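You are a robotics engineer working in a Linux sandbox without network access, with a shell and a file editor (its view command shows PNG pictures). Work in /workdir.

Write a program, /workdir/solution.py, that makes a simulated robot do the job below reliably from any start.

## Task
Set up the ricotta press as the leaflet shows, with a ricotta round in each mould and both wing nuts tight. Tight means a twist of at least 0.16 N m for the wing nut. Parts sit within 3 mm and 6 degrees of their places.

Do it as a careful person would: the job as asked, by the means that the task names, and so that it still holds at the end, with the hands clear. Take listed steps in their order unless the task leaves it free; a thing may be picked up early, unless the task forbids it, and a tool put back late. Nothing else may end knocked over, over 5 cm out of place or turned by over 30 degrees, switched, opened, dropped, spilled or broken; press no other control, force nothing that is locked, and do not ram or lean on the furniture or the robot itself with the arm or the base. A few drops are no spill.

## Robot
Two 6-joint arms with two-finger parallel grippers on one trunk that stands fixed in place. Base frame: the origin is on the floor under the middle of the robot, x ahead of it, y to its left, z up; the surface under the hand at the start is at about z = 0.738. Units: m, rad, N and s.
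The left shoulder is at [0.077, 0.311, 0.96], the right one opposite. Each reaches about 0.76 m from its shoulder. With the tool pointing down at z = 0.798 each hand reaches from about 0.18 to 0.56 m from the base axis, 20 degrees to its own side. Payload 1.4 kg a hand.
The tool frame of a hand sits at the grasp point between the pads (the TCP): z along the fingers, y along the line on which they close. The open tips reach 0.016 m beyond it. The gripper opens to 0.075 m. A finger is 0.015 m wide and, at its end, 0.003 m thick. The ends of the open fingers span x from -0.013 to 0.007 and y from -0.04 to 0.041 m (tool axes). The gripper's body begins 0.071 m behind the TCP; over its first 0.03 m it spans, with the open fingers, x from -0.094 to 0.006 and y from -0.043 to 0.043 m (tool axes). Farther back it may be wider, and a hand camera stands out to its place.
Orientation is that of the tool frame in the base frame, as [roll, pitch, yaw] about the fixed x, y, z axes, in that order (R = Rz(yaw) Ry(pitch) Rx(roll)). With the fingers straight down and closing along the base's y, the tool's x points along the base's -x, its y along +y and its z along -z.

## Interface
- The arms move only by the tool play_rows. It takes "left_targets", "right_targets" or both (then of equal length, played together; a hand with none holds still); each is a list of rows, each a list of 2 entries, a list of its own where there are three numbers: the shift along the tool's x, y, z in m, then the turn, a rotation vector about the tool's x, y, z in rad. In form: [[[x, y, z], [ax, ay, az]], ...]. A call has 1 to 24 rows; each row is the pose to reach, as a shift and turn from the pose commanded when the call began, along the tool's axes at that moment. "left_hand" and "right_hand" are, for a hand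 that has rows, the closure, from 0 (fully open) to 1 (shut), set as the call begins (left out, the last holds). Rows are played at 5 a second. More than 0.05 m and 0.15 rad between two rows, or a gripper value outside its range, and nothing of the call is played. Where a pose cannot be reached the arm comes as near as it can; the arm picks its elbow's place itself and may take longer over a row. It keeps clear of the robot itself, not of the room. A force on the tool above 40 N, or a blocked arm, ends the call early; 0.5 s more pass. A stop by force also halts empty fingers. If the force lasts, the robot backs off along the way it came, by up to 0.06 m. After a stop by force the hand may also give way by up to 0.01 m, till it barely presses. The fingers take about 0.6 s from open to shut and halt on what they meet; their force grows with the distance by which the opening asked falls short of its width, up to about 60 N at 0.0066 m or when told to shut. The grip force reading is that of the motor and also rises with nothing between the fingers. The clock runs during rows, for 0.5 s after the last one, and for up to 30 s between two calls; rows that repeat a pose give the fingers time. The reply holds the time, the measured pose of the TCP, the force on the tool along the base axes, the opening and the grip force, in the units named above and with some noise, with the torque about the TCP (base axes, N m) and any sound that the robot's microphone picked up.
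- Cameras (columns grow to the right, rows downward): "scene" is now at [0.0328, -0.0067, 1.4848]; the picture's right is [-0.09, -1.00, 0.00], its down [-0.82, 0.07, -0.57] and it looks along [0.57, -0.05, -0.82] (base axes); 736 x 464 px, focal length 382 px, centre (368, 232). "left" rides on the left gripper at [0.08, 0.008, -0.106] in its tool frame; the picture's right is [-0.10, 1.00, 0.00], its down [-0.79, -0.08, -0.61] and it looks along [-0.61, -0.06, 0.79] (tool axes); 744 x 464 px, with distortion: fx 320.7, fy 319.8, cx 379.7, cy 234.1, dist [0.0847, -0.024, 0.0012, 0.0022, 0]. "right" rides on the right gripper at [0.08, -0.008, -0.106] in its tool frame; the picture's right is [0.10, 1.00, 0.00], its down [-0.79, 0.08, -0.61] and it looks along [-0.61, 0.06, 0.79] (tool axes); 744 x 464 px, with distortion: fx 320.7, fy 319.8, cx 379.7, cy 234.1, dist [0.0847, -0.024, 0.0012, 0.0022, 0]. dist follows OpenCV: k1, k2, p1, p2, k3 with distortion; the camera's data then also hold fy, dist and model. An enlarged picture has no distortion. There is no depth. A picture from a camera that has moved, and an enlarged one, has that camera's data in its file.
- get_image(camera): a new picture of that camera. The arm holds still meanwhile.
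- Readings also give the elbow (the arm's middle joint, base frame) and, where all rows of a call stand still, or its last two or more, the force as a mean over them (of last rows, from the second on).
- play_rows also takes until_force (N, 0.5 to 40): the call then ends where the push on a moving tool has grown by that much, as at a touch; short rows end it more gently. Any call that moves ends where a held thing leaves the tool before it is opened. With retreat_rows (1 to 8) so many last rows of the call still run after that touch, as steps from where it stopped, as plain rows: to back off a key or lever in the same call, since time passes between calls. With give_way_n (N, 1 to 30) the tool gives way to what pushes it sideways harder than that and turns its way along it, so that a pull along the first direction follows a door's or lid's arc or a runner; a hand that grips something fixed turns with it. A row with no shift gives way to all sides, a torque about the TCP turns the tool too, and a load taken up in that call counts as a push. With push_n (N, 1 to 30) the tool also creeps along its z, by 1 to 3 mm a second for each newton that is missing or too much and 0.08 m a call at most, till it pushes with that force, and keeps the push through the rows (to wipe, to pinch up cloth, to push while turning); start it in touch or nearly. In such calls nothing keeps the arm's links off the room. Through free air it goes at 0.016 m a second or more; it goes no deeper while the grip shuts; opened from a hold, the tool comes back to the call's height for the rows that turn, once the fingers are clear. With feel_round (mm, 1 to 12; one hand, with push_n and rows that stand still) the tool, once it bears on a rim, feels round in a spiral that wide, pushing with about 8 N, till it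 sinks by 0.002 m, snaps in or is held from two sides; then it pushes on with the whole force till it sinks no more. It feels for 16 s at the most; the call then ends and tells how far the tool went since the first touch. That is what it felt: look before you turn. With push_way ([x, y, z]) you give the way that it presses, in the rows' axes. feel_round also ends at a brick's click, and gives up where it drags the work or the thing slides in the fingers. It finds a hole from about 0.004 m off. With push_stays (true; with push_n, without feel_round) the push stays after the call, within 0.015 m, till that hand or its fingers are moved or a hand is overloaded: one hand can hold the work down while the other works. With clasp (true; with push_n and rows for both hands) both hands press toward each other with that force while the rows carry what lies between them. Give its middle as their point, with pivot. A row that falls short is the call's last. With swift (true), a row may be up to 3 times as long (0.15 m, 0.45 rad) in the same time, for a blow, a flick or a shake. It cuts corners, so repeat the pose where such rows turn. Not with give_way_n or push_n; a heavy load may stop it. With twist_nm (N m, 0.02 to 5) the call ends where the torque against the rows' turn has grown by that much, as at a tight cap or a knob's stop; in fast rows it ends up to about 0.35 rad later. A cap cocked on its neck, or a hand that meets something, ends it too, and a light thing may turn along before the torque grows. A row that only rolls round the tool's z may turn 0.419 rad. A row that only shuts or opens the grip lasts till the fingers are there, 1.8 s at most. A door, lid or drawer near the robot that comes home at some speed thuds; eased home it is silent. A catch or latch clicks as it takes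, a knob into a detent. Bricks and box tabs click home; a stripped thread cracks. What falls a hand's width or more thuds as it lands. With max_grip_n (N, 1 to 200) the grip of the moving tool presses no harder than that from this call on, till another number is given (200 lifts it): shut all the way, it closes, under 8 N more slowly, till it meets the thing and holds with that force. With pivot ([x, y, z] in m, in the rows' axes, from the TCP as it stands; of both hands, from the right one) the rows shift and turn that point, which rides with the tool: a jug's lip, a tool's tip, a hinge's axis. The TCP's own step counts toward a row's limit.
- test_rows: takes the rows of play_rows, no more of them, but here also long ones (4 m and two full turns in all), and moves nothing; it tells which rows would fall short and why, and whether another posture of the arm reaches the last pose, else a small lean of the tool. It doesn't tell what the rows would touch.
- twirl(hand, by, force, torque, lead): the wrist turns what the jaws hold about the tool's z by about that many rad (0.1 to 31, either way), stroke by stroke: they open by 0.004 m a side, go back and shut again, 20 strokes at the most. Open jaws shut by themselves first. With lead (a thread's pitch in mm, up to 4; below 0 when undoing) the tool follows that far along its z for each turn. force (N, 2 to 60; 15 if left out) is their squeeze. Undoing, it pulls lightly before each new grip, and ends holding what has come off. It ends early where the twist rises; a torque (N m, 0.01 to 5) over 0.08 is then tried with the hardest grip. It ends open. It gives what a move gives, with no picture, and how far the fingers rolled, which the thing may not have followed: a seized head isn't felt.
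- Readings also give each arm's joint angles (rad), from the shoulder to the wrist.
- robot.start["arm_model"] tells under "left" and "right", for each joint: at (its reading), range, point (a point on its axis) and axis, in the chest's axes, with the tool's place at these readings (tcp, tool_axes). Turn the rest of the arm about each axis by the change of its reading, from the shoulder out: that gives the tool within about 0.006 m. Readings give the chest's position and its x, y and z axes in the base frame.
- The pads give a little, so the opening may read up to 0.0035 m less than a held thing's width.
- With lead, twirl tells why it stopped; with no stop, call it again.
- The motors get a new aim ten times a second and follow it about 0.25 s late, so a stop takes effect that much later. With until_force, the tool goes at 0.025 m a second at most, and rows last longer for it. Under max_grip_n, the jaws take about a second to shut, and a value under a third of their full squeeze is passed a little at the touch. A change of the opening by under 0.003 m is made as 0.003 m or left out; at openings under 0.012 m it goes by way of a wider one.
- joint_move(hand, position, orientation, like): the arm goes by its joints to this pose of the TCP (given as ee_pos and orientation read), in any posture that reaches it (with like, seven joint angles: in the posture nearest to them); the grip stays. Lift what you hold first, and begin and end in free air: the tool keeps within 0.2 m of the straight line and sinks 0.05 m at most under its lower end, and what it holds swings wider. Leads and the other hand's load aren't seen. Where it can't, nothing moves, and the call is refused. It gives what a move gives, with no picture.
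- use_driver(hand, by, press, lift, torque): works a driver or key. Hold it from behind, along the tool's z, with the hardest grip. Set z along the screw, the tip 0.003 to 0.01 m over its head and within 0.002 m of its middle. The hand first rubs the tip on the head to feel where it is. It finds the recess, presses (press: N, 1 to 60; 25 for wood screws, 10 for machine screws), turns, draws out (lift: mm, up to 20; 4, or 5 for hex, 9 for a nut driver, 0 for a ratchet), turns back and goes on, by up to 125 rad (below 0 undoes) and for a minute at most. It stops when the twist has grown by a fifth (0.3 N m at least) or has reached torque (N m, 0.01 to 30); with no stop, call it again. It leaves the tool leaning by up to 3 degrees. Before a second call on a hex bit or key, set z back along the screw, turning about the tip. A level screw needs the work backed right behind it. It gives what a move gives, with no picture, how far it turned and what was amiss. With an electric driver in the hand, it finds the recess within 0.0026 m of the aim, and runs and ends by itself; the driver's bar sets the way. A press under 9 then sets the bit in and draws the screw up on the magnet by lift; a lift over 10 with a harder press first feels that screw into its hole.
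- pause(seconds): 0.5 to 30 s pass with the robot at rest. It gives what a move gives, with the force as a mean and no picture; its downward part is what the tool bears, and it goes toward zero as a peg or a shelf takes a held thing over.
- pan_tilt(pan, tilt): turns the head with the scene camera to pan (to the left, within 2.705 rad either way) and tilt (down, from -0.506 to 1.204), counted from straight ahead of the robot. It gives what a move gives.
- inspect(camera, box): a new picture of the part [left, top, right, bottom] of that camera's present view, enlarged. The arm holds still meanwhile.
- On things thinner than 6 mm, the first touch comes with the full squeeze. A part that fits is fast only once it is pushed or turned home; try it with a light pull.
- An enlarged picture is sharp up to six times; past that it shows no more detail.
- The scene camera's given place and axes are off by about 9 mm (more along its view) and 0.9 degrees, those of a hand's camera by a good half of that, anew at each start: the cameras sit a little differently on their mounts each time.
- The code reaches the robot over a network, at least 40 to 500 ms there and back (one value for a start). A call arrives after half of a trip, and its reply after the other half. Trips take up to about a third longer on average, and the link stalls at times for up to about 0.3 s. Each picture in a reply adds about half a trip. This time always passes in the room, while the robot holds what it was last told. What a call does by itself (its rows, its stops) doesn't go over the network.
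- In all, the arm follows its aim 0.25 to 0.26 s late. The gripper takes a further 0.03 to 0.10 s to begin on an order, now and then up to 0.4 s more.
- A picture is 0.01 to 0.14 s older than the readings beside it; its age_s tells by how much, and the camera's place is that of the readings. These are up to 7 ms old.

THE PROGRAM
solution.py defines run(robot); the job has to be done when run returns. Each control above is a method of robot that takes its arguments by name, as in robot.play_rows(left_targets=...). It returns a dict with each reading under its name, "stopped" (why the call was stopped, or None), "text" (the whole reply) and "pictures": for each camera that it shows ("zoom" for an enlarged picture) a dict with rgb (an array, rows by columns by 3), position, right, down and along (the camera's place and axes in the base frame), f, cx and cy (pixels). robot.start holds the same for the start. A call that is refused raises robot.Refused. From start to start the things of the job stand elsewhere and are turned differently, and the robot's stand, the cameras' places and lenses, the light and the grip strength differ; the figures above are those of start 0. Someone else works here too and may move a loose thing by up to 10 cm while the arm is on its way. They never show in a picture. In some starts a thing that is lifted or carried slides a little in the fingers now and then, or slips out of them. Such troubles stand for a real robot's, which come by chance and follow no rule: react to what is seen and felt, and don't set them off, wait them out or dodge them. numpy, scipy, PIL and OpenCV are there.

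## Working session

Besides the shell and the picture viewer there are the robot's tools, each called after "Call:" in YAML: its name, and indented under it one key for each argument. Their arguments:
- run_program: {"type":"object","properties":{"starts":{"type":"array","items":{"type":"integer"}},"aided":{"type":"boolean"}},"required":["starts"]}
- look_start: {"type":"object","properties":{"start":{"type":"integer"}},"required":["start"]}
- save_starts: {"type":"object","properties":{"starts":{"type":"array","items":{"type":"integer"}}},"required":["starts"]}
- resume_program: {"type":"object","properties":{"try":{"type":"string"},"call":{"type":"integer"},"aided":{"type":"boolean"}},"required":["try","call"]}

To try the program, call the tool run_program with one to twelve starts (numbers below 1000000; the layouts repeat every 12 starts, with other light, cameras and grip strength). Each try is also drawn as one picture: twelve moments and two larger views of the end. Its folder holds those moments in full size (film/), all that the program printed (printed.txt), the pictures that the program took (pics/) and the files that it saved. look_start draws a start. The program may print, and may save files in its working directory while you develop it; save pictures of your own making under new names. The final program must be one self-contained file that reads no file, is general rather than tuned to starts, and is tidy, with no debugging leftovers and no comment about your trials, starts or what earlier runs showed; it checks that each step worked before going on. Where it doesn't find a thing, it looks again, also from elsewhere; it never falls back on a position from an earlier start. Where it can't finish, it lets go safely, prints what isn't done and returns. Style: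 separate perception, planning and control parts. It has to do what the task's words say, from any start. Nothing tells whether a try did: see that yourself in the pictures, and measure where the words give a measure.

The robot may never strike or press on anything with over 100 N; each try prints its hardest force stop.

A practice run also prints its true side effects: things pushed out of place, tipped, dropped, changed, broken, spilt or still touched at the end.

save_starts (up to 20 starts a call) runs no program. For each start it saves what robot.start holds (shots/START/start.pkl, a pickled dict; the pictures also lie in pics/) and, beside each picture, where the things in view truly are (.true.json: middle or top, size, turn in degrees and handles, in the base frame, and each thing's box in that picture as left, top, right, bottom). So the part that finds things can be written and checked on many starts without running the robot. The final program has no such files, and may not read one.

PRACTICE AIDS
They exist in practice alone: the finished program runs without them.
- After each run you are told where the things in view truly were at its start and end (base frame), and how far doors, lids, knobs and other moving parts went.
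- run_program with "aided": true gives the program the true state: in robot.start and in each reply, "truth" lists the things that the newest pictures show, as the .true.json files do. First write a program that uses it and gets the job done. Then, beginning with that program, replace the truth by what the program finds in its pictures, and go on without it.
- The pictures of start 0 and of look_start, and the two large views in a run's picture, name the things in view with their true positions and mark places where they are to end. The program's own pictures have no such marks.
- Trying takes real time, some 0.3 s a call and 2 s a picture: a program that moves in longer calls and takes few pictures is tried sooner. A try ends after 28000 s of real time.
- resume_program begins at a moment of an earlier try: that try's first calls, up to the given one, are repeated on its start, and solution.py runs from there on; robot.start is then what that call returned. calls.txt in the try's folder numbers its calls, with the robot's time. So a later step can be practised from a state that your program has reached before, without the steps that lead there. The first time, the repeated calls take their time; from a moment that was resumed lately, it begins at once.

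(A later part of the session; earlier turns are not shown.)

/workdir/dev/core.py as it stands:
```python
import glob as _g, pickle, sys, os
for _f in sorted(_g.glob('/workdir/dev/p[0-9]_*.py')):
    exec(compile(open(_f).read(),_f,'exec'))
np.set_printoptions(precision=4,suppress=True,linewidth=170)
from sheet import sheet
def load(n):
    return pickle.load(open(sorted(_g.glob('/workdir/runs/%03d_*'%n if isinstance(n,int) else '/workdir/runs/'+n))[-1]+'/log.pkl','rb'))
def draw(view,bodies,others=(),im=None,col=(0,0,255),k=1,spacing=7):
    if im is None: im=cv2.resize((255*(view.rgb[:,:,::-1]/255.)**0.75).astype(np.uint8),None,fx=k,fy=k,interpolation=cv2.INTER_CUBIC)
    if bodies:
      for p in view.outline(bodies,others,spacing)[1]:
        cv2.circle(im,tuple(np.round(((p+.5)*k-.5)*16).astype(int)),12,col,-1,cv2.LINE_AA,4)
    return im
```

View /tmp/a.png

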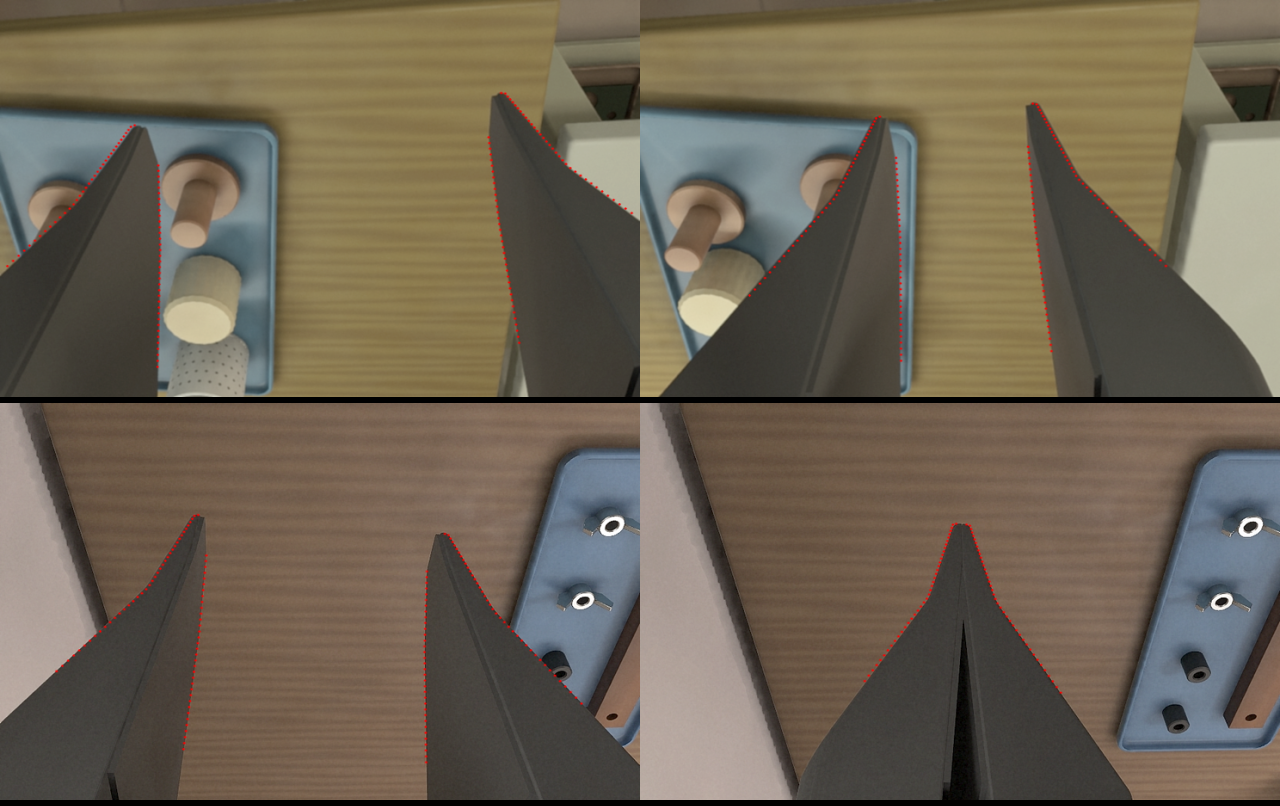

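```bash
cd /workdir && ls -la dev runs shots && cat solution.py
```

```text
dev:
total 64
drwxr-xr-x 3 agent agent 4096 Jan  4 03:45 .
drwxr-xr-x 7 agent agent 4096 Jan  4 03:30 ..
drwxr-xr-x 2 agent agent 4096 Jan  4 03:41 __pycache__
-rw-r--r-- 1 agent agent 4810 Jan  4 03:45 cad.py
-rw-r--r-- 1 agent agent  750 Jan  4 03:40 core.py
-rw-r--r-- 1 agent agent  916 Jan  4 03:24 kin0.py
-rw-r--r-- 1 agent agent 2841 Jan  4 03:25 kin1.py
-rw-r--r-- 1 agent agent 1878 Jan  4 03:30 lib0.py
-rw-r--r-- 1 agent agent 6717 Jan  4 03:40 p1_geometry.py
-rw-r--r-- 1 agent agent 3459 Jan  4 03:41 p2_arm.py
-rw-r--r-- 1 agent agent 9941 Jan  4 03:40 p3_fit.py
-rw-r--r-- 1 agent agent  714 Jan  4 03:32 sheet.py

runs:
total 36
drwxr-xr-x 9 agent agent 4096 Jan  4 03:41 .
drwxr-xr-x 7 agent agent 4096 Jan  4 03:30 ..
drwxr-xr-x 4 agent agent 4096 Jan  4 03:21 002_start0
drwxr-xr-x 4 agent agent 4096 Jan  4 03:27 004_start0
drwxr-xr-x 4 agent agent 4096 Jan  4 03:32 005_start3
drwxr-xr-x 4 agent agent 4096 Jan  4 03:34 006_start3
drwxr-xr-x 4 agent agent 4096 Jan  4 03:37 007_start5
drwxr-xr-x 4 agent agent 4096 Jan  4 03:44 008_start10
drwxr-xr-x 4 agent agent 4096 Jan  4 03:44 008_start9

shots:
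total 72
drwxr-xr-x 18 agent agent 4096 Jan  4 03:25 .
drwxr-xr-x  7 agent agent 4096 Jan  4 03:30 ..
drwxr-xr-x  3 agent agent 4096 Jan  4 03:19 0
drwxr-xr-x  3 agent agent 4096 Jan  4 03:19 1
drwxr-xr-x  3 agent agent 4096 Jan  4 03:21 10
drwxr-xr-x  3 agent agent 4096 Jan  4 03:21 11
drwxr-xr-x  3 agent agent 4096 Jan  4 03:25 12
drwxr-xr-x  3 agent agent 4096 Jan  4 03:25 13
drwxr-xr-x  3 agent agent 4096 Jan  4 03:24 14
drwxr-xr-x  3 agent agent 4096 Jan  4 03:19 2
drwxr-xr-x  3 agent agent 4096 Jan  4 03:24 23
drwxr-xr-x  3 agent agent 4096 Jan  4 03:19 3
drwxr-xr-x  3 agent agent 4096 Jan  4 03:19 4
drwxr-xr-x  3 agent agent 4096 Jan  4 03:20 5
drwxr-xr-x  3 agent agent 4096 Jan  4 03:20 6
drwxr-xr-x  3 agent agent 4096 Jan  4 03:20 7
drwxr-xr-x  3 agent agent 4096 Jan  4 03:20 8
drwxr-xr-x  3 agent agent 4096 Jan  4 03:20 9
import sys; sys.path.insert(0,'/workdir/dev')
from core import *
from lib0 import Rec,H
def run(robot):
    robot=Rec(robot)
    try: main(robot)
    finally: robot.save()
def main(robot):
    rng=np.random.default_rng(1)
    r=robot.start
    L=H(robot,'left');R=H(robot,'right')
    park={'left':[0.22,0.5,1.0],'right':[0.22,-0.5,1.0]}
    L.jm(park['left'],FINGERS_DOWN[:3,:3]);R.jm(park['right'],FINGERS_DOWN[:3,:3])
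    r=robot.get_image(camera='scene');P=r['pictures']['scene']
    b=[t for t in r['truth'] if t['name']=='press base'][0];z0=b['foot_top_z'][0];top=b['foot_top_z'][1];s=b['size'][0]/.24
    F=upright([*b['centre'][:2],z0],b['yaw']*DEG)@shifted(0,0.01*s)
    obst=[Body(Shape(solids=[Tube(0.005,0,0.175*s,x=k*0.102*s) for k in(-1,1)]+[block([-1,-1,-.1],[1,1,0.07])]),F)]
    def box(c,half):
        d=np.array(c)-P['position'];z=d@P['along']
        u=P['cx']+P['f']*(d@P['right'])/z;v=P['cy']+P['f']*(d@P['down'])/z;h=P['f']*half/z
        return [float(u-h),float(v-h*.63),float(u+h),float(v+h*.63)]
    robot.inspect(camera='scene',box=box(b['centre'],0.22))
    robot.inspect(camera='scene',box=box([b['centre'][0],b['centre'][1],z0],0.52))
    pts=hand_points(0.075)
    def free(h,T): return reach_margin(h.side,T)>0.05 and obst[0].distance(apply(T,pts)).min()>0.025
    for h in (L,R):
        for cl in (0.3,0.6,1.0,0):
            h.rel([0,0,0],hold=2,**{h.side+'_hand':cl})
            robot.inspect(camera=h.side,box=[220,140,540,340])
        c=F[:3,3]+[0,0,0.04]
        T=tool_pose([c[0]-0.08,c[1]+0.1*SIDES[h.side],top+0.06],bearing(h.side,c),20*DEG)
        h.to(T[:3,3],T[:3,:3])
        n=0
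        for it in range(20000):
            az=bearing(h.side,c)+rng.uniform(-100,100)*DEG
            T=tool_pose([0,0,0],az,rng.uniform(-5,40)*DEG)
            ang=rng.uniform(18,32)*DEG;dist=rng.uniform(0.2,0.36)
            T[:3,3]=c+rng.normal(0,0.015,3)-T[:3,:3]@(dist*np.array([-np.sin(ang),0,np.cos(ang)])+[0.08,0,-0.106])
            if not free(h,T): continue
            w=Rotation.from_matrix(T[:3,:3]@h.R.T).as_rotvec()
            if norm(w)>1.6: continue
            if not all(free(h,rigid(Rotation.from_rotvec(w*k).as_matrix()@h.R,h.p+k*(T[:3,3]-h.p))) for k in np.linspace(0.1,1,14)): continue
            h.to(T[:3,3],T[:3,:3]);h.show()
            robot.inspect(camera=h.side,box=[190,20,570,257]);n+=1
            if n%6==0:
                for d in ([0,0,-4],[3,0,0],[-3,0,0],[0,3,0],[0,-3,0],[0,0,10]):
                    h.rel(np.array(d)*MM);robot.inspect(camera=h.side,box=[190,20,570,257])
            if n==18: break
        h.rel([0,0,top+0.06-h.p[2]]);h.jm(park[h.side],FINGERS_DOWN[:3,:3])
```

```bash
cd /workdir/dev && cat p1_geometry.py p2_arm.py p3_fit.py
```

```text
import cv2
import numpy as np
from scipy.spatial.transform import Rotation

# ----------------------------------------------------------------------------
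# Geometry.  Poses are 4 x 4 matrices; lengths are in metres, angles in radians.
# ----------------------------------------------------------------------------
MM = 0.001
DEG = np.pi / 180
UP = np.array([0.0, 0.0, 1.0])


def rigid(rotation=None, shift=(0, 0, 0)):
    pose = np.eye(4)
    if rotation is not None:
        pose[:3, :3] = rotation
    pose[:3, 3] = shift
    return pose


def shifted(x=0.0, y=0.0, z=0.0):
    return rigid(None, (x, y, z))


def turned(axis, angle):
    """A turn about the x (0), y (1) or z (2) axis."""
    i, j = (axis + 1) % 3, (axis + 2) % 3
    pose = np.eye(4)
    pose[i, i] = pose[j, j] = np.cos(angle)
    pose[j, i] = np.sin(angle)
    pose[i, j] = -pose[j, i]
    return pose


def upright(place, yaw=0.0):
    return shifted(*place) @ turned(2, yaw)


def inverse(pose):
    return rigid(pose[:3, :3].T, -pose[:3, :3].T @ pose[:3, 3])


def apply(pose, points):
    return np.asarray(points, float) @ pose[:3, :3].T + pose[:3, 3]


def from_twist(twist):
    """The pose for six numbers: a shift, then a rotation vector."""
    return rigid(Rotation.from_rotvec(twist[3:]).as_matrix(), twist[:3])


def to_twist(pose):
    return np.concatenate([pose[:3, 3], Rotation.from_matrix(pose[:3, :3]).as_rotvec()])


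def yaw_of(pose):
    return np.arctan2(pose[1, 0], pose[0, 0])


def lean_of(pose):
    return np.arccos(np.clip(pose[2, 2], -1, 1))


def wrapped(angle, period=2 * np.pi):
    return (angle + period / 2) % period - period / 2


def norm(vector):
    return float(np.linalg.norm(vector))


class Tube:
    """A solid cylinder along z, with an optional bore."""

    def __init__(self, radius, low, high, bore=0.0, x=0.0):
        self.radius, self.low, self.high, self.bore, self.x = radius, low, high, bore, x

    def depth_along(self, points, rays):
        """The share of each ray (point + t * ray, t in 0..1) that runs inside."""
        px, py, dx, dy = points[:, 0] - self.x, points[:, 1], rays[:, 0], rays[:, 1]
        dz = np.where(np.abs(rays[:, 2]) < 1e-9, 1e-9, rays[:, 2])
        ta, tb = (self.low - points[:, 2]) / dz, (self.high - points[:, 2]) / dz
        first, last = np.maximum(np.minimum(ta, tb), 0), np.minimum(np.maximum(ta, tb), 1)
        a, b = dx * dx + dy * dy + 1e-14, px * dx + py * dy

        def within(radius):
            root = np.sqrt(np.maximum(b * b - a * (px * px + py * py - radius ** 2), 0))
            return np.maximum(np.minimum((root - b) / a, last) - np.maximum((-root - b) / a, first), 0)

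        return within(self.radius) - (within(self.bore) if self.bore else 0)

    def distance(self, points):
        out = np.hypot(points[:, 0] - self.x, points[:, 1]) - self.radius
        over = np.maximum(self.low - points[:, 2], points[:, 2] - self.high)
        return np.minimum(np.maximum(out, over), 0) + np.hypot(np.maximum(out, 0), np.maximum(over, 0))


class Convex:
    """A solid bounded by planes: normal . p <= offset."""

    def __init__(self, normals, offsets):
        lengths = np.linalg.norm(normals, axis=1)
        self.normals = np.asarray(normals, float) / lengths[:, None]
        self.offsets = np.asarray(offsets, float) / lengths

    def depth_along(self, points, rays):
        slack, rate = self.offsets - points @ self.normals.T, rays @ self.normals.T
        t = slack / np.where(np.abs(rate) < 1e-12, 1e-12, rate)
        first = np.where(rate <= -1e-12, t, 0).max(axis=1, initial=0)
        last = np.where(rate > -1e-12, t, 1).min(axis=1, initial=1)
        return np.maximum(last - first, 0)

    def distance(self, points):
        beyond = points @ self.normals.T - self.offsets
        return np.minimum(beyond.max(axis=1), 0) + np.linalg.norm(np.maximum(beyond, 0), axis=1)


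def block(low, high):
    return Convex(np.vstack([np.eye(3), -np.eye(3)]), np.concatenate([high, -np.asarray(low, float)]))


class Shape:
    """The edges by which a thing is seen, and the solids by which it hides or blocks.

    circles: (x, z, radius), level; walls: (x, radius, low, high), upright
    cylinders whose silhouettes show; lines: polylines of corner points.
    """

    def __init__(self, circles=(), walls=(), lines=(), solids=()):
        self.circles, self.walls, self.solids = circles, walls, solids
        self.segments = [(np.array(a, float), np.array(b, float))
                         for line in lines for a, b in zip(line, line[1:])]

    def outline(self, eye, step):
        """Points and unit tangents along the edges, as seen from eye."""
        points, tangents, segments = [], [], list(self.segments)
        for x, z, radius in self.circles:
            angles = np.linspace(0, 2 * np.pi, max(12, int(2 * np.pi * radius / step)), endpoint=False)
            cos, sin, zero = np.cos(angles), np.sin(angles), 0 * angles
            points.append(np.column_stack([x + radius * cos, radius * sin, zero + z]))
            tangents.append(np.column_stack([-sin, cos, zero]))
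        for x, radius, low, high in self.walls:
            away = np.hypot(eye[0] - x, eye[1])
            if away > 1.5 * radius:
                for sign in (-1, 1):
                    angle = np.arctan2(eye[1], eye[0] - x) + sign * np.arccos(radius / away)
                    foot = np.array([x + radius * np.cos(angle), radius * np.sin(angle), 0])
                    segments.append((foot + low * UP, foot + high * UP))
        for a, b in segments:
            count = max(1, int(norm(b - a) / step))
            points.append(a + np.outer((np.arange(count) + 0.5) / count, b - a))
            tangents.append(np.tile((b - a) / norm(b - a), (count, 1)))
        if not points:
            return np.zeros((0, 3)), np.zeros((0, 3))
        return np.vstack(points), np.vstack(tangents)


class Body:
    """A shape at a pose."""

    def __init__(self, shape, pose, kind=None):
        self.shape, self.pose, self.kind = shape, pose, kind

    @property
    def place(self):
        return self.pose[:3, 3]

    def at(self, pose):
        return Body(self.shape, pose, self.kind)

    def hides(self, points, eye):
        back = inverse(self.pose)
        local = apply(back, points)
        rays = apply(back, eye) - local
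        lengths = np.linalg.norm(rays, axis=1)
        hidden = np.zeros(len(points), bool)
        for solid in self.shape.solids:
            hidden |= solid.depth_along(local, rays) * lengths > 0.5 * MM
        return hidden

    def distance(self, points):
        local = apply(inverse(self.pose), points)
        return np.min([solid.distance(local) for solid in self.shape.solids], axis=0)

# ----------------------------------------------------------------------------
# The robot: kinematics and the room that a hand takes up
# ----------------------------------------------------------------------------
SIDES = {"left": 1, "right": -1}
UPPER_ARM, FOREARM, FOREARM_BEND = 0.264, np.hypot(0.245, 0.06), np.arctan2(0.06, 0.245)
SHOULDER_OUT, WRIST_DROP, WRIST_IN_TOOL = 0.02, 0.074, np.array([-0.044, 0.0, -0.1663])
JOINT_LOW = np.array([-2.583, -1.536, 0.035, -1.536, 0.035, -2.059])
JOINT_HIGH = np.array([3.019, 2.059, 3.054, 1.536, 3.107, 2.059])
FINGERS_DOWN = turned(1, np.pi)
FULL_OPENING = 0.075
TIP_REACH = 0.016


def shoulder_of(side):
    return np.array([0.06, 0.3 * SIDES[side], 0.96])


def bearing(side, place):
    """The direction of a place as seen from an arm's shoulder."""
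    away = np.asarray(place)[:2] - shoulder_of(side)[:2]
    return np.arctan2(away[1], away[0])


def tool_pose(place, heading, tilt):
    """Fingers down, then tilted to point along heading; the camera trails behind."""
    return upright(place, heading) @ turned(1, -tilt) @ FINGERS_DOWN


def reach_margin(side, tool):
    """How far a tool pose is from the arm's limits, in radians; below 0 it is out of reach."""
    wrist = apply(tool, WRIST_IN_TOOL) - shoulder_of(side)
    swing = np.arctan2(wrist[1], wrist[0])
    hand = turned(2, -swing) @ tool @ FINGERS_DOWN
    pitch, roll = np.arctan2(hand[0, 2], hand[2, 2]), np.arctan2(hand[1, 0], hand[1, 1])
    sway = -np.arcsin(np.clip(hand[1, 2], -1, 1))
    out = np.hypot(wrist[0], wrist[1]) - SHOULDER_OUT + WRIST_DROP * np.sin(pitch)
    up = wrist[2] + WRIST_DROP * np.cos(pitch)
    span = np.hypot(out, up)
    slack = (UPPER_ARM + FOREARM - span - 0.004) * 10
    if slack < 0 or span < 0.2:
        return min(slack, -0.01)
    lift = np.pi / 2 - np.arctan2(up, out) - np.arccos(
        (UPPER_ARM ** 2 + span ** 2 - FOREARM ** 2) / (2 * UPPER_ARM * span))
    forearm = FOREARM_BEND - np.arctan2(up - UPPER_ARM * np.cos(lift), out - UPPER_ARM * np.sin(lift))
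    sign = SIDES[side]
    joints = np.array([-sign * swing, lift, np.pi / 2 + forearm - lift, np.pi / 2 + pitch - forearm,
                       np.pi / 2 + sign * sway, sign * roll])
    return float(min(slack, (joints - JOINT_LOW).min(), (JOINT_HIGH - joints).min()))


def grid(xs, ys, zs):
    return np.stack(np.meshgrid(xs, ys, zs), axis=-1).reshape(-1, 3)


def finger_section(z):
    """A finger at height z of the tool frame: its back edge (x) and its thickness."""
    return (np.interp(z, [-0.07, -0.058, -0.045, 0.0, 0.016], [-0.094, -0.094, -0.06, -0.016, -0.004]),
            np.interp(z, [-0.07, -0.06, -0.005, 0.016], [0.024, 0.024, 0.006, 0.003]))


def hand_points(opening):
    """Points on the outside of a gripper with its camera, in the tool frame."""
    points = [grid(np.linspace(-0.094, 0.006, 9), np.linspace(-0.043, 0.043, 8), [-0.071, -0.1]),
              grid(np.linspace(-0.08, -0.008, 4), np.linspace(-0.036, 0.036, 4), [-0.13, -0.16, -0.2]),
              grid(np.linspace(0.0, 0.07, 7), [-0.012, 0.012], [-0.116]),
              grid([0.068, 0.086, 0.104], [-0.024, -0.008, 0.008, 0.024], [-0.098, -0.13])]
    for z in np.linspace(-0.07, TIP_REACH, 10):
        back, thick = finger_section(z)
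        across = opening / 2 + np.array([0, thick])
        points.append(grid(np.linspace(back, 0.006, int((0.006 - back) / 0.011) + 2), [*across, *-across], [z]))
    return np.vstack(points)

# ----------------------------------------------------------------------------
# Perception: fitting shapes to the edges in pictures
# ----------------------------------------------------------------------------
class View:
    """An undistorted picture with its camera.  The pose's axes are right, down, along."""

    def __init__(self, picture):
        self.rgb = np.asarray(picture["rgb"])[:, :, :3]
        self.focal = float(picture["f"])
        self.centre = np.array([picture["cx"], picture["cy"]], float)
        self.size = np.array(self.rgb.shape[1::-1])
        axes = np.column_stack([picture["right"], picture["down"], picture["along"]])
        self.pose = rigid(Rotation.from_matrix(axes).as_matrix(), picture["position"])
        self.screens = []
        self._slopes = None

    @property
    def eye(self):
        return self.pose[:3, 3]

    @property
    def slopes(self):
        """Colour gradients along columns and rows, with the exposure evened out."""
        if self._slopes is None:
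            image = self.rgb.astype(np.float32)
            image = cv2.GaussianBlur(22 * np.sqrt(image * (100 / (image.mean() + 1)) + 12), (0, 0), 0.9)
            self._slopes = [cv2.Sobel(image, -1, *order, ksize=3) / 8 for order in ((1, 0), (0, 1))]
        return self._slopes

    def project(self, points):
        local = apply(inverse(self.pose), points)
        return self.centre + self.focal * local[..., :2] / np.maximum(local[..., 2:], 1e-3)

    def shows(self, pixels, border=2):
        return np.all((pixels > border) & (pixels < self.size - 1 - border), axis=-1)

    def on_level(self, pixels, height):
        """Where the rays through these pixels meet a level plane."""
        flat = (np.atleast_2d(pixels) - self.centre) / self.focal
        rays = np.column_stack([flat, np.ones(len(flat))]) @ self.pose[:3, :3].T
        return self.eye + rays * ((height - self.eye[2]) / rays[:, 2:])

    def colours(self, points):
        pixels = self.project(points)
        x, y = np.round(pixels[self.shows(pixels)]).astype(int).T
        return self.rgb[y, x].astype(float)

    def outline(self, bodies, others=(), spacing=7):
        """The visible edge points of the bodies, their pixels and their normals in the picture."""
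        points, tangents = [], []
        for body in bodies:
            eye = apply(inverse(body.pose), self.eye)
            p, t = body.shape.outline(eye, spacing * norm(eye) / self.focal)
            points.append(apply(body.pose, p))
            tangents.append(t @ body.pose[:3, :3].T)
        points, tangents = np.vstack(points), np.vstack(tangents)
        keep = self.shows(self.project(points))
        for body in [*bodies, *others, *self.screens]:
            keep[keep] = ~body.hides(points[keep], self.eye)
        points, tangents = points[keep], tangents[keep]
        pixels = self.project(points)
        along = self.project(points + 1e-4 * tangents) - pixels
        along /= np.linalg.norm(along, axis=1, keepdims=True) + 1e-12
        return points, pixels, np.column_stack([-along[:, 1], along[:, 0]])

    def edges_across(self, pixels, normals, reach):
        """Offsets and strengths (0..1) of the edges met along each normal."""
        steps = np.arange(-reach - 1, reach + 2, dtype=np.float32)
        nx, ny = normals[:, :1].astype(np.float32), normals[:, 1:].astype(np.float32)
        x, y = pixels[:, :1].astype(np.float32) + steps * nx, pixels[:, 1:].astype(np.float32) + steps * ny
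        gx, gy = (sum(cv2.remap(slope, x - k * ny, y + k * nx, cv2.INTER_LINEAR) for k in (-2, 0, 2)) / 3
                  for slope in self.slopes)
        across = np.linalg.norm(gx * nx[..., None] + gy * ny[..., None], axis=2)
        along = np.linalg.norm(gy * nx[..., None] - gx * ny[..., None], axis=2)
        before, here, after = across[:, :-2], across[:, 1:-1], across[:, 2:]
        peak = (here > before) & (here >= after)
        offsets = steps[1:-1] + peak * 0.5 * (before - after) / np.minimum(before - 2 * here + after, -1e-6)
        contrast = np.maximum(here - 1.5 * along[:, 1:-1] - 0.7, 0)
        return offsets, peak * contrast / (contrast + 3.5)

    def edge_maps(self, shrink, bins=12):
        """Coarse maps of the edge strength, one for each direction of the normal."""
        gx, gy = self.slopes
        xx, yy, xy = (cv2.GaussianBlur(m.sum(axis=2), (0, 0), 1.0) for m in (gx * gx, gy * gy, gx * gy))
        contrast = np.maximum(np.sqrt(np.hypot(xx - yy, 2 * xy)) - 1.0, 0)
        strength, direction = contrast / (contrast + 4), 0.5 * np.arctan2(2 * xy, xx - yy)
        maps = []
        for k in range(bins):
            match = strength * np.exp(-0.5 * (wrapped(direction - k * np.pi / bins, np.pi) / 0.2) ** 2)
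            match = cv2.resize(match.astype(np.float32), None, fx=1 / shrink, fy=1 / shrink,
                               interpolation=cv2.INTER_AREA)
            maps.append(cv2.GaussianBlur(match, (0, 0), 0.7))
        return maps


class Fit:
    """A rigid motion that lays bodies onto their edges; score is their mean support, 0..1."""

    def __init__(self, motion, score=0.0, count=0, cost=0.0):
        self.motion, self.score, self.count, self.cost = motion, score, count, cost

    @property
    def merit(self):
        return self.score - 0.002 * self.cost


def pixel_rates(view, points, frame):
    """How each point's pixel moves with the six numbers of a twist in frame: (n, 2, 6)."""
    local = apply(inverse(view.pose), points)
    axes = (view.pose[:3, :3].T @ frame[:3, :3]).T
    arms = (points - frame[:3, 3]) @ view.pose[:3, :3]
    moves = np.stack([np.broadcast_to(a, arms.shape) for a in axes] + [np.cross(a, arms) for a in axes], axis=2)
    depth = local[:, 2, None, None]
    return view.focal * (moves[:, :2] - moves[:, 2:] * local[:, :2, None] / depth) / depth


def refine(views, bodies, frame, spread, others=(), twist=np.zeros(6), blurs=(6, 3, 1.5, 1)):
    """Move the bodies as one until their outline lies on the pictures' edges.

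    The motion is a twist in frame; spread is what is expected of its six numbers.
    """
    twist, spread = np.array(twist, float), np.asarray(spread, float)
    for blur in blurs:
        motion = frame @ from_twist(twist) @ inverse(frame)
        moved = [body.at(motion @ body.pose) for body in bodies]
        rates, offsets, strengths = [], [], []
        for view in views:
            points, pixels, normals = view.outline(moved, others)
            if len(points):
                rates.append(np.einsum("ni,nij->nj", normals, pixel_rates(view, points, motion @ frame)))
                found = view.edges_across(pixels, normals, int(2.5 * blur) + 2)
                offsets.append(found[0])
                strengths.append(found[1])
        if sum(map(len, rates)) < 10:
            return Fit(motion)
        rates, offsets, strengths = np.vstack(rates) * spread, np.vstack(offsets), np.vstack(strengths)
        trust = min(1.0, 60 / len(rates)) / (0.25 + 0.1 * blur ** 2)
        step = np.zeros(6)
        for _ in range(6):
            support = strengths * np.exp(-0.5 * ((offsets - (rates @ step)[:, None]) / blur) ** 2)
            shares = support ** 2 / ((support ** 2).sum(axis=1, keepdims=True) + 0.03)
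            step = np.linalg.solve(trust * rates.T @ (rates * shares.sum(axis=1)[:, None]) + np.eye(6),
                                   trust * rates.T @ (shares * offsets).sum(axis=1) - twist / spread)
        twist = to_twist(from_twist(twist) @ from_twist(step * spread))
    return Fit(frame @ from_twist(twist) @ inverse(frame), float(support.max(axis=1).mean()), len(rates),
               float(np.sum((twist / spread) ** 2)))


def correlate(maps, pixels, normals, shrink, reach):
    """The mean edge support of an outline for every shift of up to reach cells."""
    bins = np.round(np.arctan2(normals[:, 1], normals[:, 0]) * len(maps) / np.pi).astype(int) % len(maps)
    cells = np.round((pixels + 0.5) / shrink - 0.5).astype(int)
    padded = {k: cv2.copyMakeBorder(maps[k], *[reach + 1] * 4, cv2.BORDER_CONSTANT) for k in set(bins)}
    total = np.zeros((2 * reach + 1,) * 2, np.float32)
    for (x, y), k in zip(cells + 1, bins):
        total += padded[k][y:y + 2 * reach + 1, x:x + 2 * reach + 1]
    return total / max(len(bins), 1)


def peaks_of(scores, count):
    rows, columns = np.nonzero(scores >= cv2.dilate(scores, np.ones((5, 5), np.uint8)))
    order = np.argsort(-scores[rows, columns])[:count]
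    return [(float(scores[r, c]), np.array([c, r], float)) for r, c in zip(rows[order], columns[order])]


def search(views, bodies, frame, spread, others=(), turns=(0.0,), tries=5):
    """Like refine, for a rough guess: first slide the outline over the first picture."""
    view, spread, shrink = views[0], np.asarray(spread, float), 3
    maps, seeds = view.edge_maps(shrink), []
    for turn in turns:
        start = np.array([0, 0, 0, 0, 0, turn])
        motion = frame @ from_twist(start) @ inverse(frame)
        points, pixels, normals = view.outline([body.at(motion @ body.pose) for body in bodies], others)
        if len(points) < 10:
            continue
        rate = pixel_rates(view, points, frame).mean(axis=0) * spread
        scatter = rate @ rate.T + np.eye(2)
        reach = int(min(3.5 * np.sqrt(scatter.diagonal().max()), 300) / shrink) + 1
        for score, cell in peaks_of(correlate(maps, pixels, normals, shrink, reach), tries):
            unlikely = rate.T @ np.linalg.solve(scatter, (cell - reach) * shrink)
            seeds.append((score * np.exp(-0.02 * unlikely @ unlikely), start + unlikely * spread))
    seeds.sort(key=lambda seed: -seed[0])
    fits = [refine(views, bodies, frame, spread, others, twist) for _, twist in seeds[:tries]]
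    fits.append(refine(views, bodies, frame, spread, others))
    most = max(fit.count for fit in fits)
    return max(fits, key=lambda fit: fit.merit * min(1.0, 1.3 * fit.count / max(most, 1)))
```

```bash
cd /workdir/dev && cat core.py lib0.py sheet.py cad.py; ls /tmp/*.py /tmp/*.pkl
```

```text
import glob as _g, pickle, sys, os
for _f in sorted(_g.glob('/workdir/dev/p[0-9]_*.py')):
    exec(compile(open(_f).read(),_f,'exec'))
np.set_printoptions(precision=4,suppress=True,linewidth=170)
from sheet import sheet
def load(n):
    return pickle.load(open(sorted(_g.glob('/workdir/runs/%03d_*'%n if isinstance(n,int) else '/workdir/runs/'+n))[-1]+'/log.pkl','rb'))
def draw(view,bodies,others=(),im=None,col=(0,0,255),k=1,spacing=7):
    if im is None: im=cv2.resize((255*(view.rgb[:,:,::-1]/255.)**0.75).astype(np.uint8),None,fx=k,fy=k,interpolation=cv2.INTER_CUBIC)
    if bodies:
      for p in view.outline(bodies,others,spacing)[1]:
        cv2.circle(im,tuple(np.round(((p+.5)*k-.5)*16).astype(int)),12,col,-1,cv2.LINE_AA,4)
    return im
import numpy as np, pickle, sys
sys.path.insert(0,'/workdir/dev')
from scipy.spatial.transform import Rotation as Rot
from kin1 import ik, ok, Rz, Ry, Rx, R0
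np.set_printoptions(precision=4,suppress=True,linewidth=160)
def pose(yaw,tilt,roll=0): return Rz(np.radians(yaw))@Ry(-np.radians(tilt))@Rx(np.radians(roll))@R0
class Rec:
    def __init__(s,robot):
        s._r=robot;s.start=robot.start;s.Refused=robot.Refused;s.log=[('start',{},robot.start)]
    def __getattr__(s,n):
        def f(**kw):
            r=getattr(s._r,n)(**kw);s.log.append((n,kw,r));return r
        return f
    def save(s): pickle.dump(s.log,open('log.pkl','wb'))
class H:
    def __init__(s,robot,side):
        s.r=robot;s.side=side;s.upd(robot.start)
    def upd(s,r):
        s.last=r
        s.p=np.array(r[s.side+'_ee_pos']);s.R=Rot.from_euler('xyz',r[s.side+'_orientation']).as_matrix()
        return r
    def rel(s,dp,dR=np.eye(3),step=0.03,hold=0,rstep=0.14,**kw):
        d=s.R.T@np.array(dp,float);w=s.R.T@Rot.from_matrix(dR).as_rotvec()
        n=int(max(1,np.ceil(np.linalg.norm(d)/step),np.ceil(np.linalg.norm(w)/rstep)))
        rows=[[list(d*k/n),list(w*k/n)] for k in list(range(1,n+1))+[n]*hold]
        return s.upd(s.r.play_rows(**{s.side+'_targets':rows},**kw))
    def to(s,p,R,**kw):
        return s.rel(np.array(p)-s.p,R@s.R.T,**kw)
    def jm(s,p,R):
        return s.upd(s.r.joint_move(hand=s.side,position=list(map(float,p)),orientation=list(Rot.from_matrix(R).as_euler('xyz'))))
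    def show(s,tag=''):
        r=s.last
        print(tag,r['time_s'],s.p,np.round(np.degrees(r[s.side+'_orientation']),1),r[s.side+'_force'],r[s.side+'_moment'],r[s.side+'_opening'],r[s.side+'_finger_force'],r['stopped'])
def look(target,dist,R,ang=22):
    d=R@np.array([-np.sin(np.radians(ang)),0,np.cos(np.radians(ang))])
    return np.array(target)-dist*d-R@np.array([0.08,0,-0.106])
import cv2,sys,numpy as np
def sheet(files,out,cols=2,w=736):
    ims=[]
    for f in files:
        im=cv2.imread(f) if isinstance(f,str) else f
        h=int(w*464/736); k=min(w/im.shape[1],h/im.shape[0])
        im=cv2.resize(im,None,fx=k,fy=k,interpolation=cv2.INTER_AREA)
        c=np.zeros((h,w,3),np.uint8);c[:im.shape[0],:im.shape[1]]=im[:h,:w]
        if isinstance(f,str): cv2.putText(c,f.split('/')[-1][:-4],(5,16),0,0.5,(0,255,255),1)
        ims.append(c)
    while len(ims)%cols: ims.append(np.zeros_like(ims[0]))
    cv2.imwrite(out,np.vstack([np.hstack(ims[i:i+cols]) for i in range(0,len(ims),cols)]))
if __name__=='__main__':
    sheet(sys.argv[4:],sys.argv[1],int(sys.argv[2]),int(sys.argv[3]))
import sys; sys.path.insert(0,'/workdir/dev')
from core import *
def views_of(log):
    out=[];last=log[0][2]
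    for n,k,r in log:
        if 'left_ee_pos' in r: last=r
        if n=='inspect':
            v=View(r['pictures']['zoom']);v.cam=k['camera'];v.reply=last;v.box=k['box']
            if v.cam!='scene':
                v.tool=rigid(Rotation.from_euler('xyz',last[v.cam+'_orientation']).as_matrix(),last[v.cam+'_ee_pos'])
                v.opening=last[v.cam+'_opening'];v.q=np.array(last[v.cam+'_joint angles'])[[0,1,3,4,5,6]]
            out.append(v)
    return out
def bundle(make,params,free,items,iters=6,blurs=(2.5,1.5,1.2,1,1,1),spread=[.01]*3+[.1]*3):
    """items: list of [view,pose,s]; refines poses and shared params."""
    params=dict(params)
    for blur in blurs:
        A=[];B=[];nf=len(free);Hs=np.eye(nf)*0.5;gs=np.zeros(nf);keep=[];sc=[]
        for it in items:
            v,T,s=it[:3]
            sh=make(params,s,v);b=Body(sh,T);eye=apply(inverse(T),v.eye)
            pts,pix,nrm=v.outline([b])
            if len(pts)<10: keep.append(None);continue
            loc=apply(inverse(T),pts)
            step=7*norm(eye)/v.focal
            full,_=sh.outline(eye,step)
            from scipy.spatial import cKDTree
            idx=cKDTree(full).query(loc)[1]
            Jp=[]
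            for f in free:
                for e in (1e-4,-1e-4,3e-5):
                    q=dict(params);q[f]+=e
                    f2,_=make(q,s,v).outline(eye,step)
                    if len(f2)==len(full): break
                Jp.append(np.einsum('ni,ni->n',nrm,v.project(apply(T,f2[idx]))-pix)/e)
            Jp=np.array(Jp).T
            Jt=np.einsum('ni,nij->nj',nrm,pixel_rates(v,pts,T))
            off,st=v.edges_across(pix,nrm,int(2.5*blur)+2)
            sup=st*np.exp(-.5*(off/blur)**2);sh_=sup**2/((sup**2).sum(1,keepdims=True)+.03)
            w=sh_.sum(1);rw=(sh_*off).sum(1);sc.append(sup.max(1).mean())
            Htt=Jt.T@(Jt*w[:,None])+np.diag(1/np.array(it[3] if len(it)>3 else spread)**2);Htp=Jt.T@(Jp*w[:,None]);gt=Jt.T@rw
            Hs+=Jp.T@(Jp*w[:,None])-Htp.T@np.linalg.solve(Htt,Htp);gs+=Jp.T@rw-Htp.T@np.linalg.solve(Htt,gt)
            keep.append((Htt,Htp,gt))
        d=np.linalg.solve(Hs,gs)*1.3
        for f,x in zip(free,d): params[f]+=x
        for it,k in zip(items,keep):
            if k: it[1]=it[1]@from_twist(np.linalg.solve(k[0],k[2]-k[1]@d))
        print('blur',blur,'score %.3f'%np.mean(sc),' '.join('%s=%.2f'%(f,params[f]) for f in free))
    return params
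def press(p,s,v=None):
    k=s*MM;g=lambda n:p[n]*k
    def rim(a,b,z): return [(g('sp'),-b,z),(a,-b,z),(a,b,z),(-a,b,z),(-a,-b,z),(-g('sp'),-b,z)]
    circles=[];walls=[];solids=[block([-120*k,-65*k,0],[120*k,65*k,g('hb')]),]
    for x in (-1,1):
        circles+=[(x*g('xr'),g('hr'),g('ro')),(x*g('xr'),g('hr2'),g('ri')),(x*g('xd'),g('top'),g('rt'))]
        walls+=[(x*g('xd'),g('rd'),g('th'),g('top')-1.5*k)]
        solids+=[Tube(g('ro'),0,g('hr'),g('ri'),x*g('xr')),Tube(g('rd')-.1*k,0,g('top')-1.2*k,x=x*g('xd'))]
    lines=[rim(g('a'),g('b'),g('ht')),rim(g('a2'),g('b2'),g('ht'))]
    return Shape(circles,walls,lines,solids)
PP=dict(sp=12,hb=20,xr=40.7,hr=28,hr2=28,ro=34,ri=31,xd=101.5,top=175,rt=3,rd=4,th=150,a=84.7,b=53,a2=83.2,b2=51.5,ht=29)
def finger_solids(opening):
    out=[]
    for sg in (-1,1):
        pts=[]
        from scipy.spatial import ConvexHull
        for z in (-0.07,-0.058,0.018):
            back,th=finger_section(z)
            for x in (back,0.008):
                for y in (-0.002,th+0.002): pts.append([x,sg*(opening/2+y),z])
        e=ConvexHull(pts).equations;out.append(Convex(e[:,:3],-e[:,3]))
    return out+[block([-.094,-.065,-.1],[.008,.065,-.062])]
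if __name__=='__main__':
    items=[];ims=[]
    for name in ('008_start10','008_start9'):
        log=load(name);b=[t for r in log if 'truth' in r[2] for t in r[2]['truth'] if t['name']=='press base'][0]
        s=b['size'][0]/.24;F=upright([*b['centre'][:2],b['foot_top_z'][0]],b['yaw']*DEG)@shifted(0,0.01*s)
        for i,v in enumerate(views_of(log)):
            if v.box[1]==140: continue
            if v.cam!='scene': v.screens=[Body(Shape(solids=finger_solids(v.opening)),v.tool)]
            body=Body(press(PP,s),F)
            fr=F if v.cam=='scene' else rigid(None,apply(v.tool,WRIST_IN_TOOL))
            f=search([v],[body],fr,[.01]*3+([.02]*3 if v.cam=='scene' else [.05]*3),turns=(-.05,0,.05))
            v.name=name;v.F=F;v.score=f.score
            items.append([v,f.motion@F,s])
            if len(items)%24==1: ims.append(draw(v,[body.at(f.motion@F)],im=draw(v,[body],col=(255,0,0))))
    print(np.round([it[0].score for it in items],2))
    sheet(ims[:6],'/tmp/a.png',2,736)
    for it in items: it[0]._slopes=None
    pickle.dump(items,open('/tmp/items.pkl','wb'))
/tmp/c.py
/tmp/c2.py
/tmp/c3.py
/tmp/c4.py
/tmp/f.py
/tmp/g.py
/tmp/items.pkl
/tmp/m.py
/tmp/rows.pkl
```

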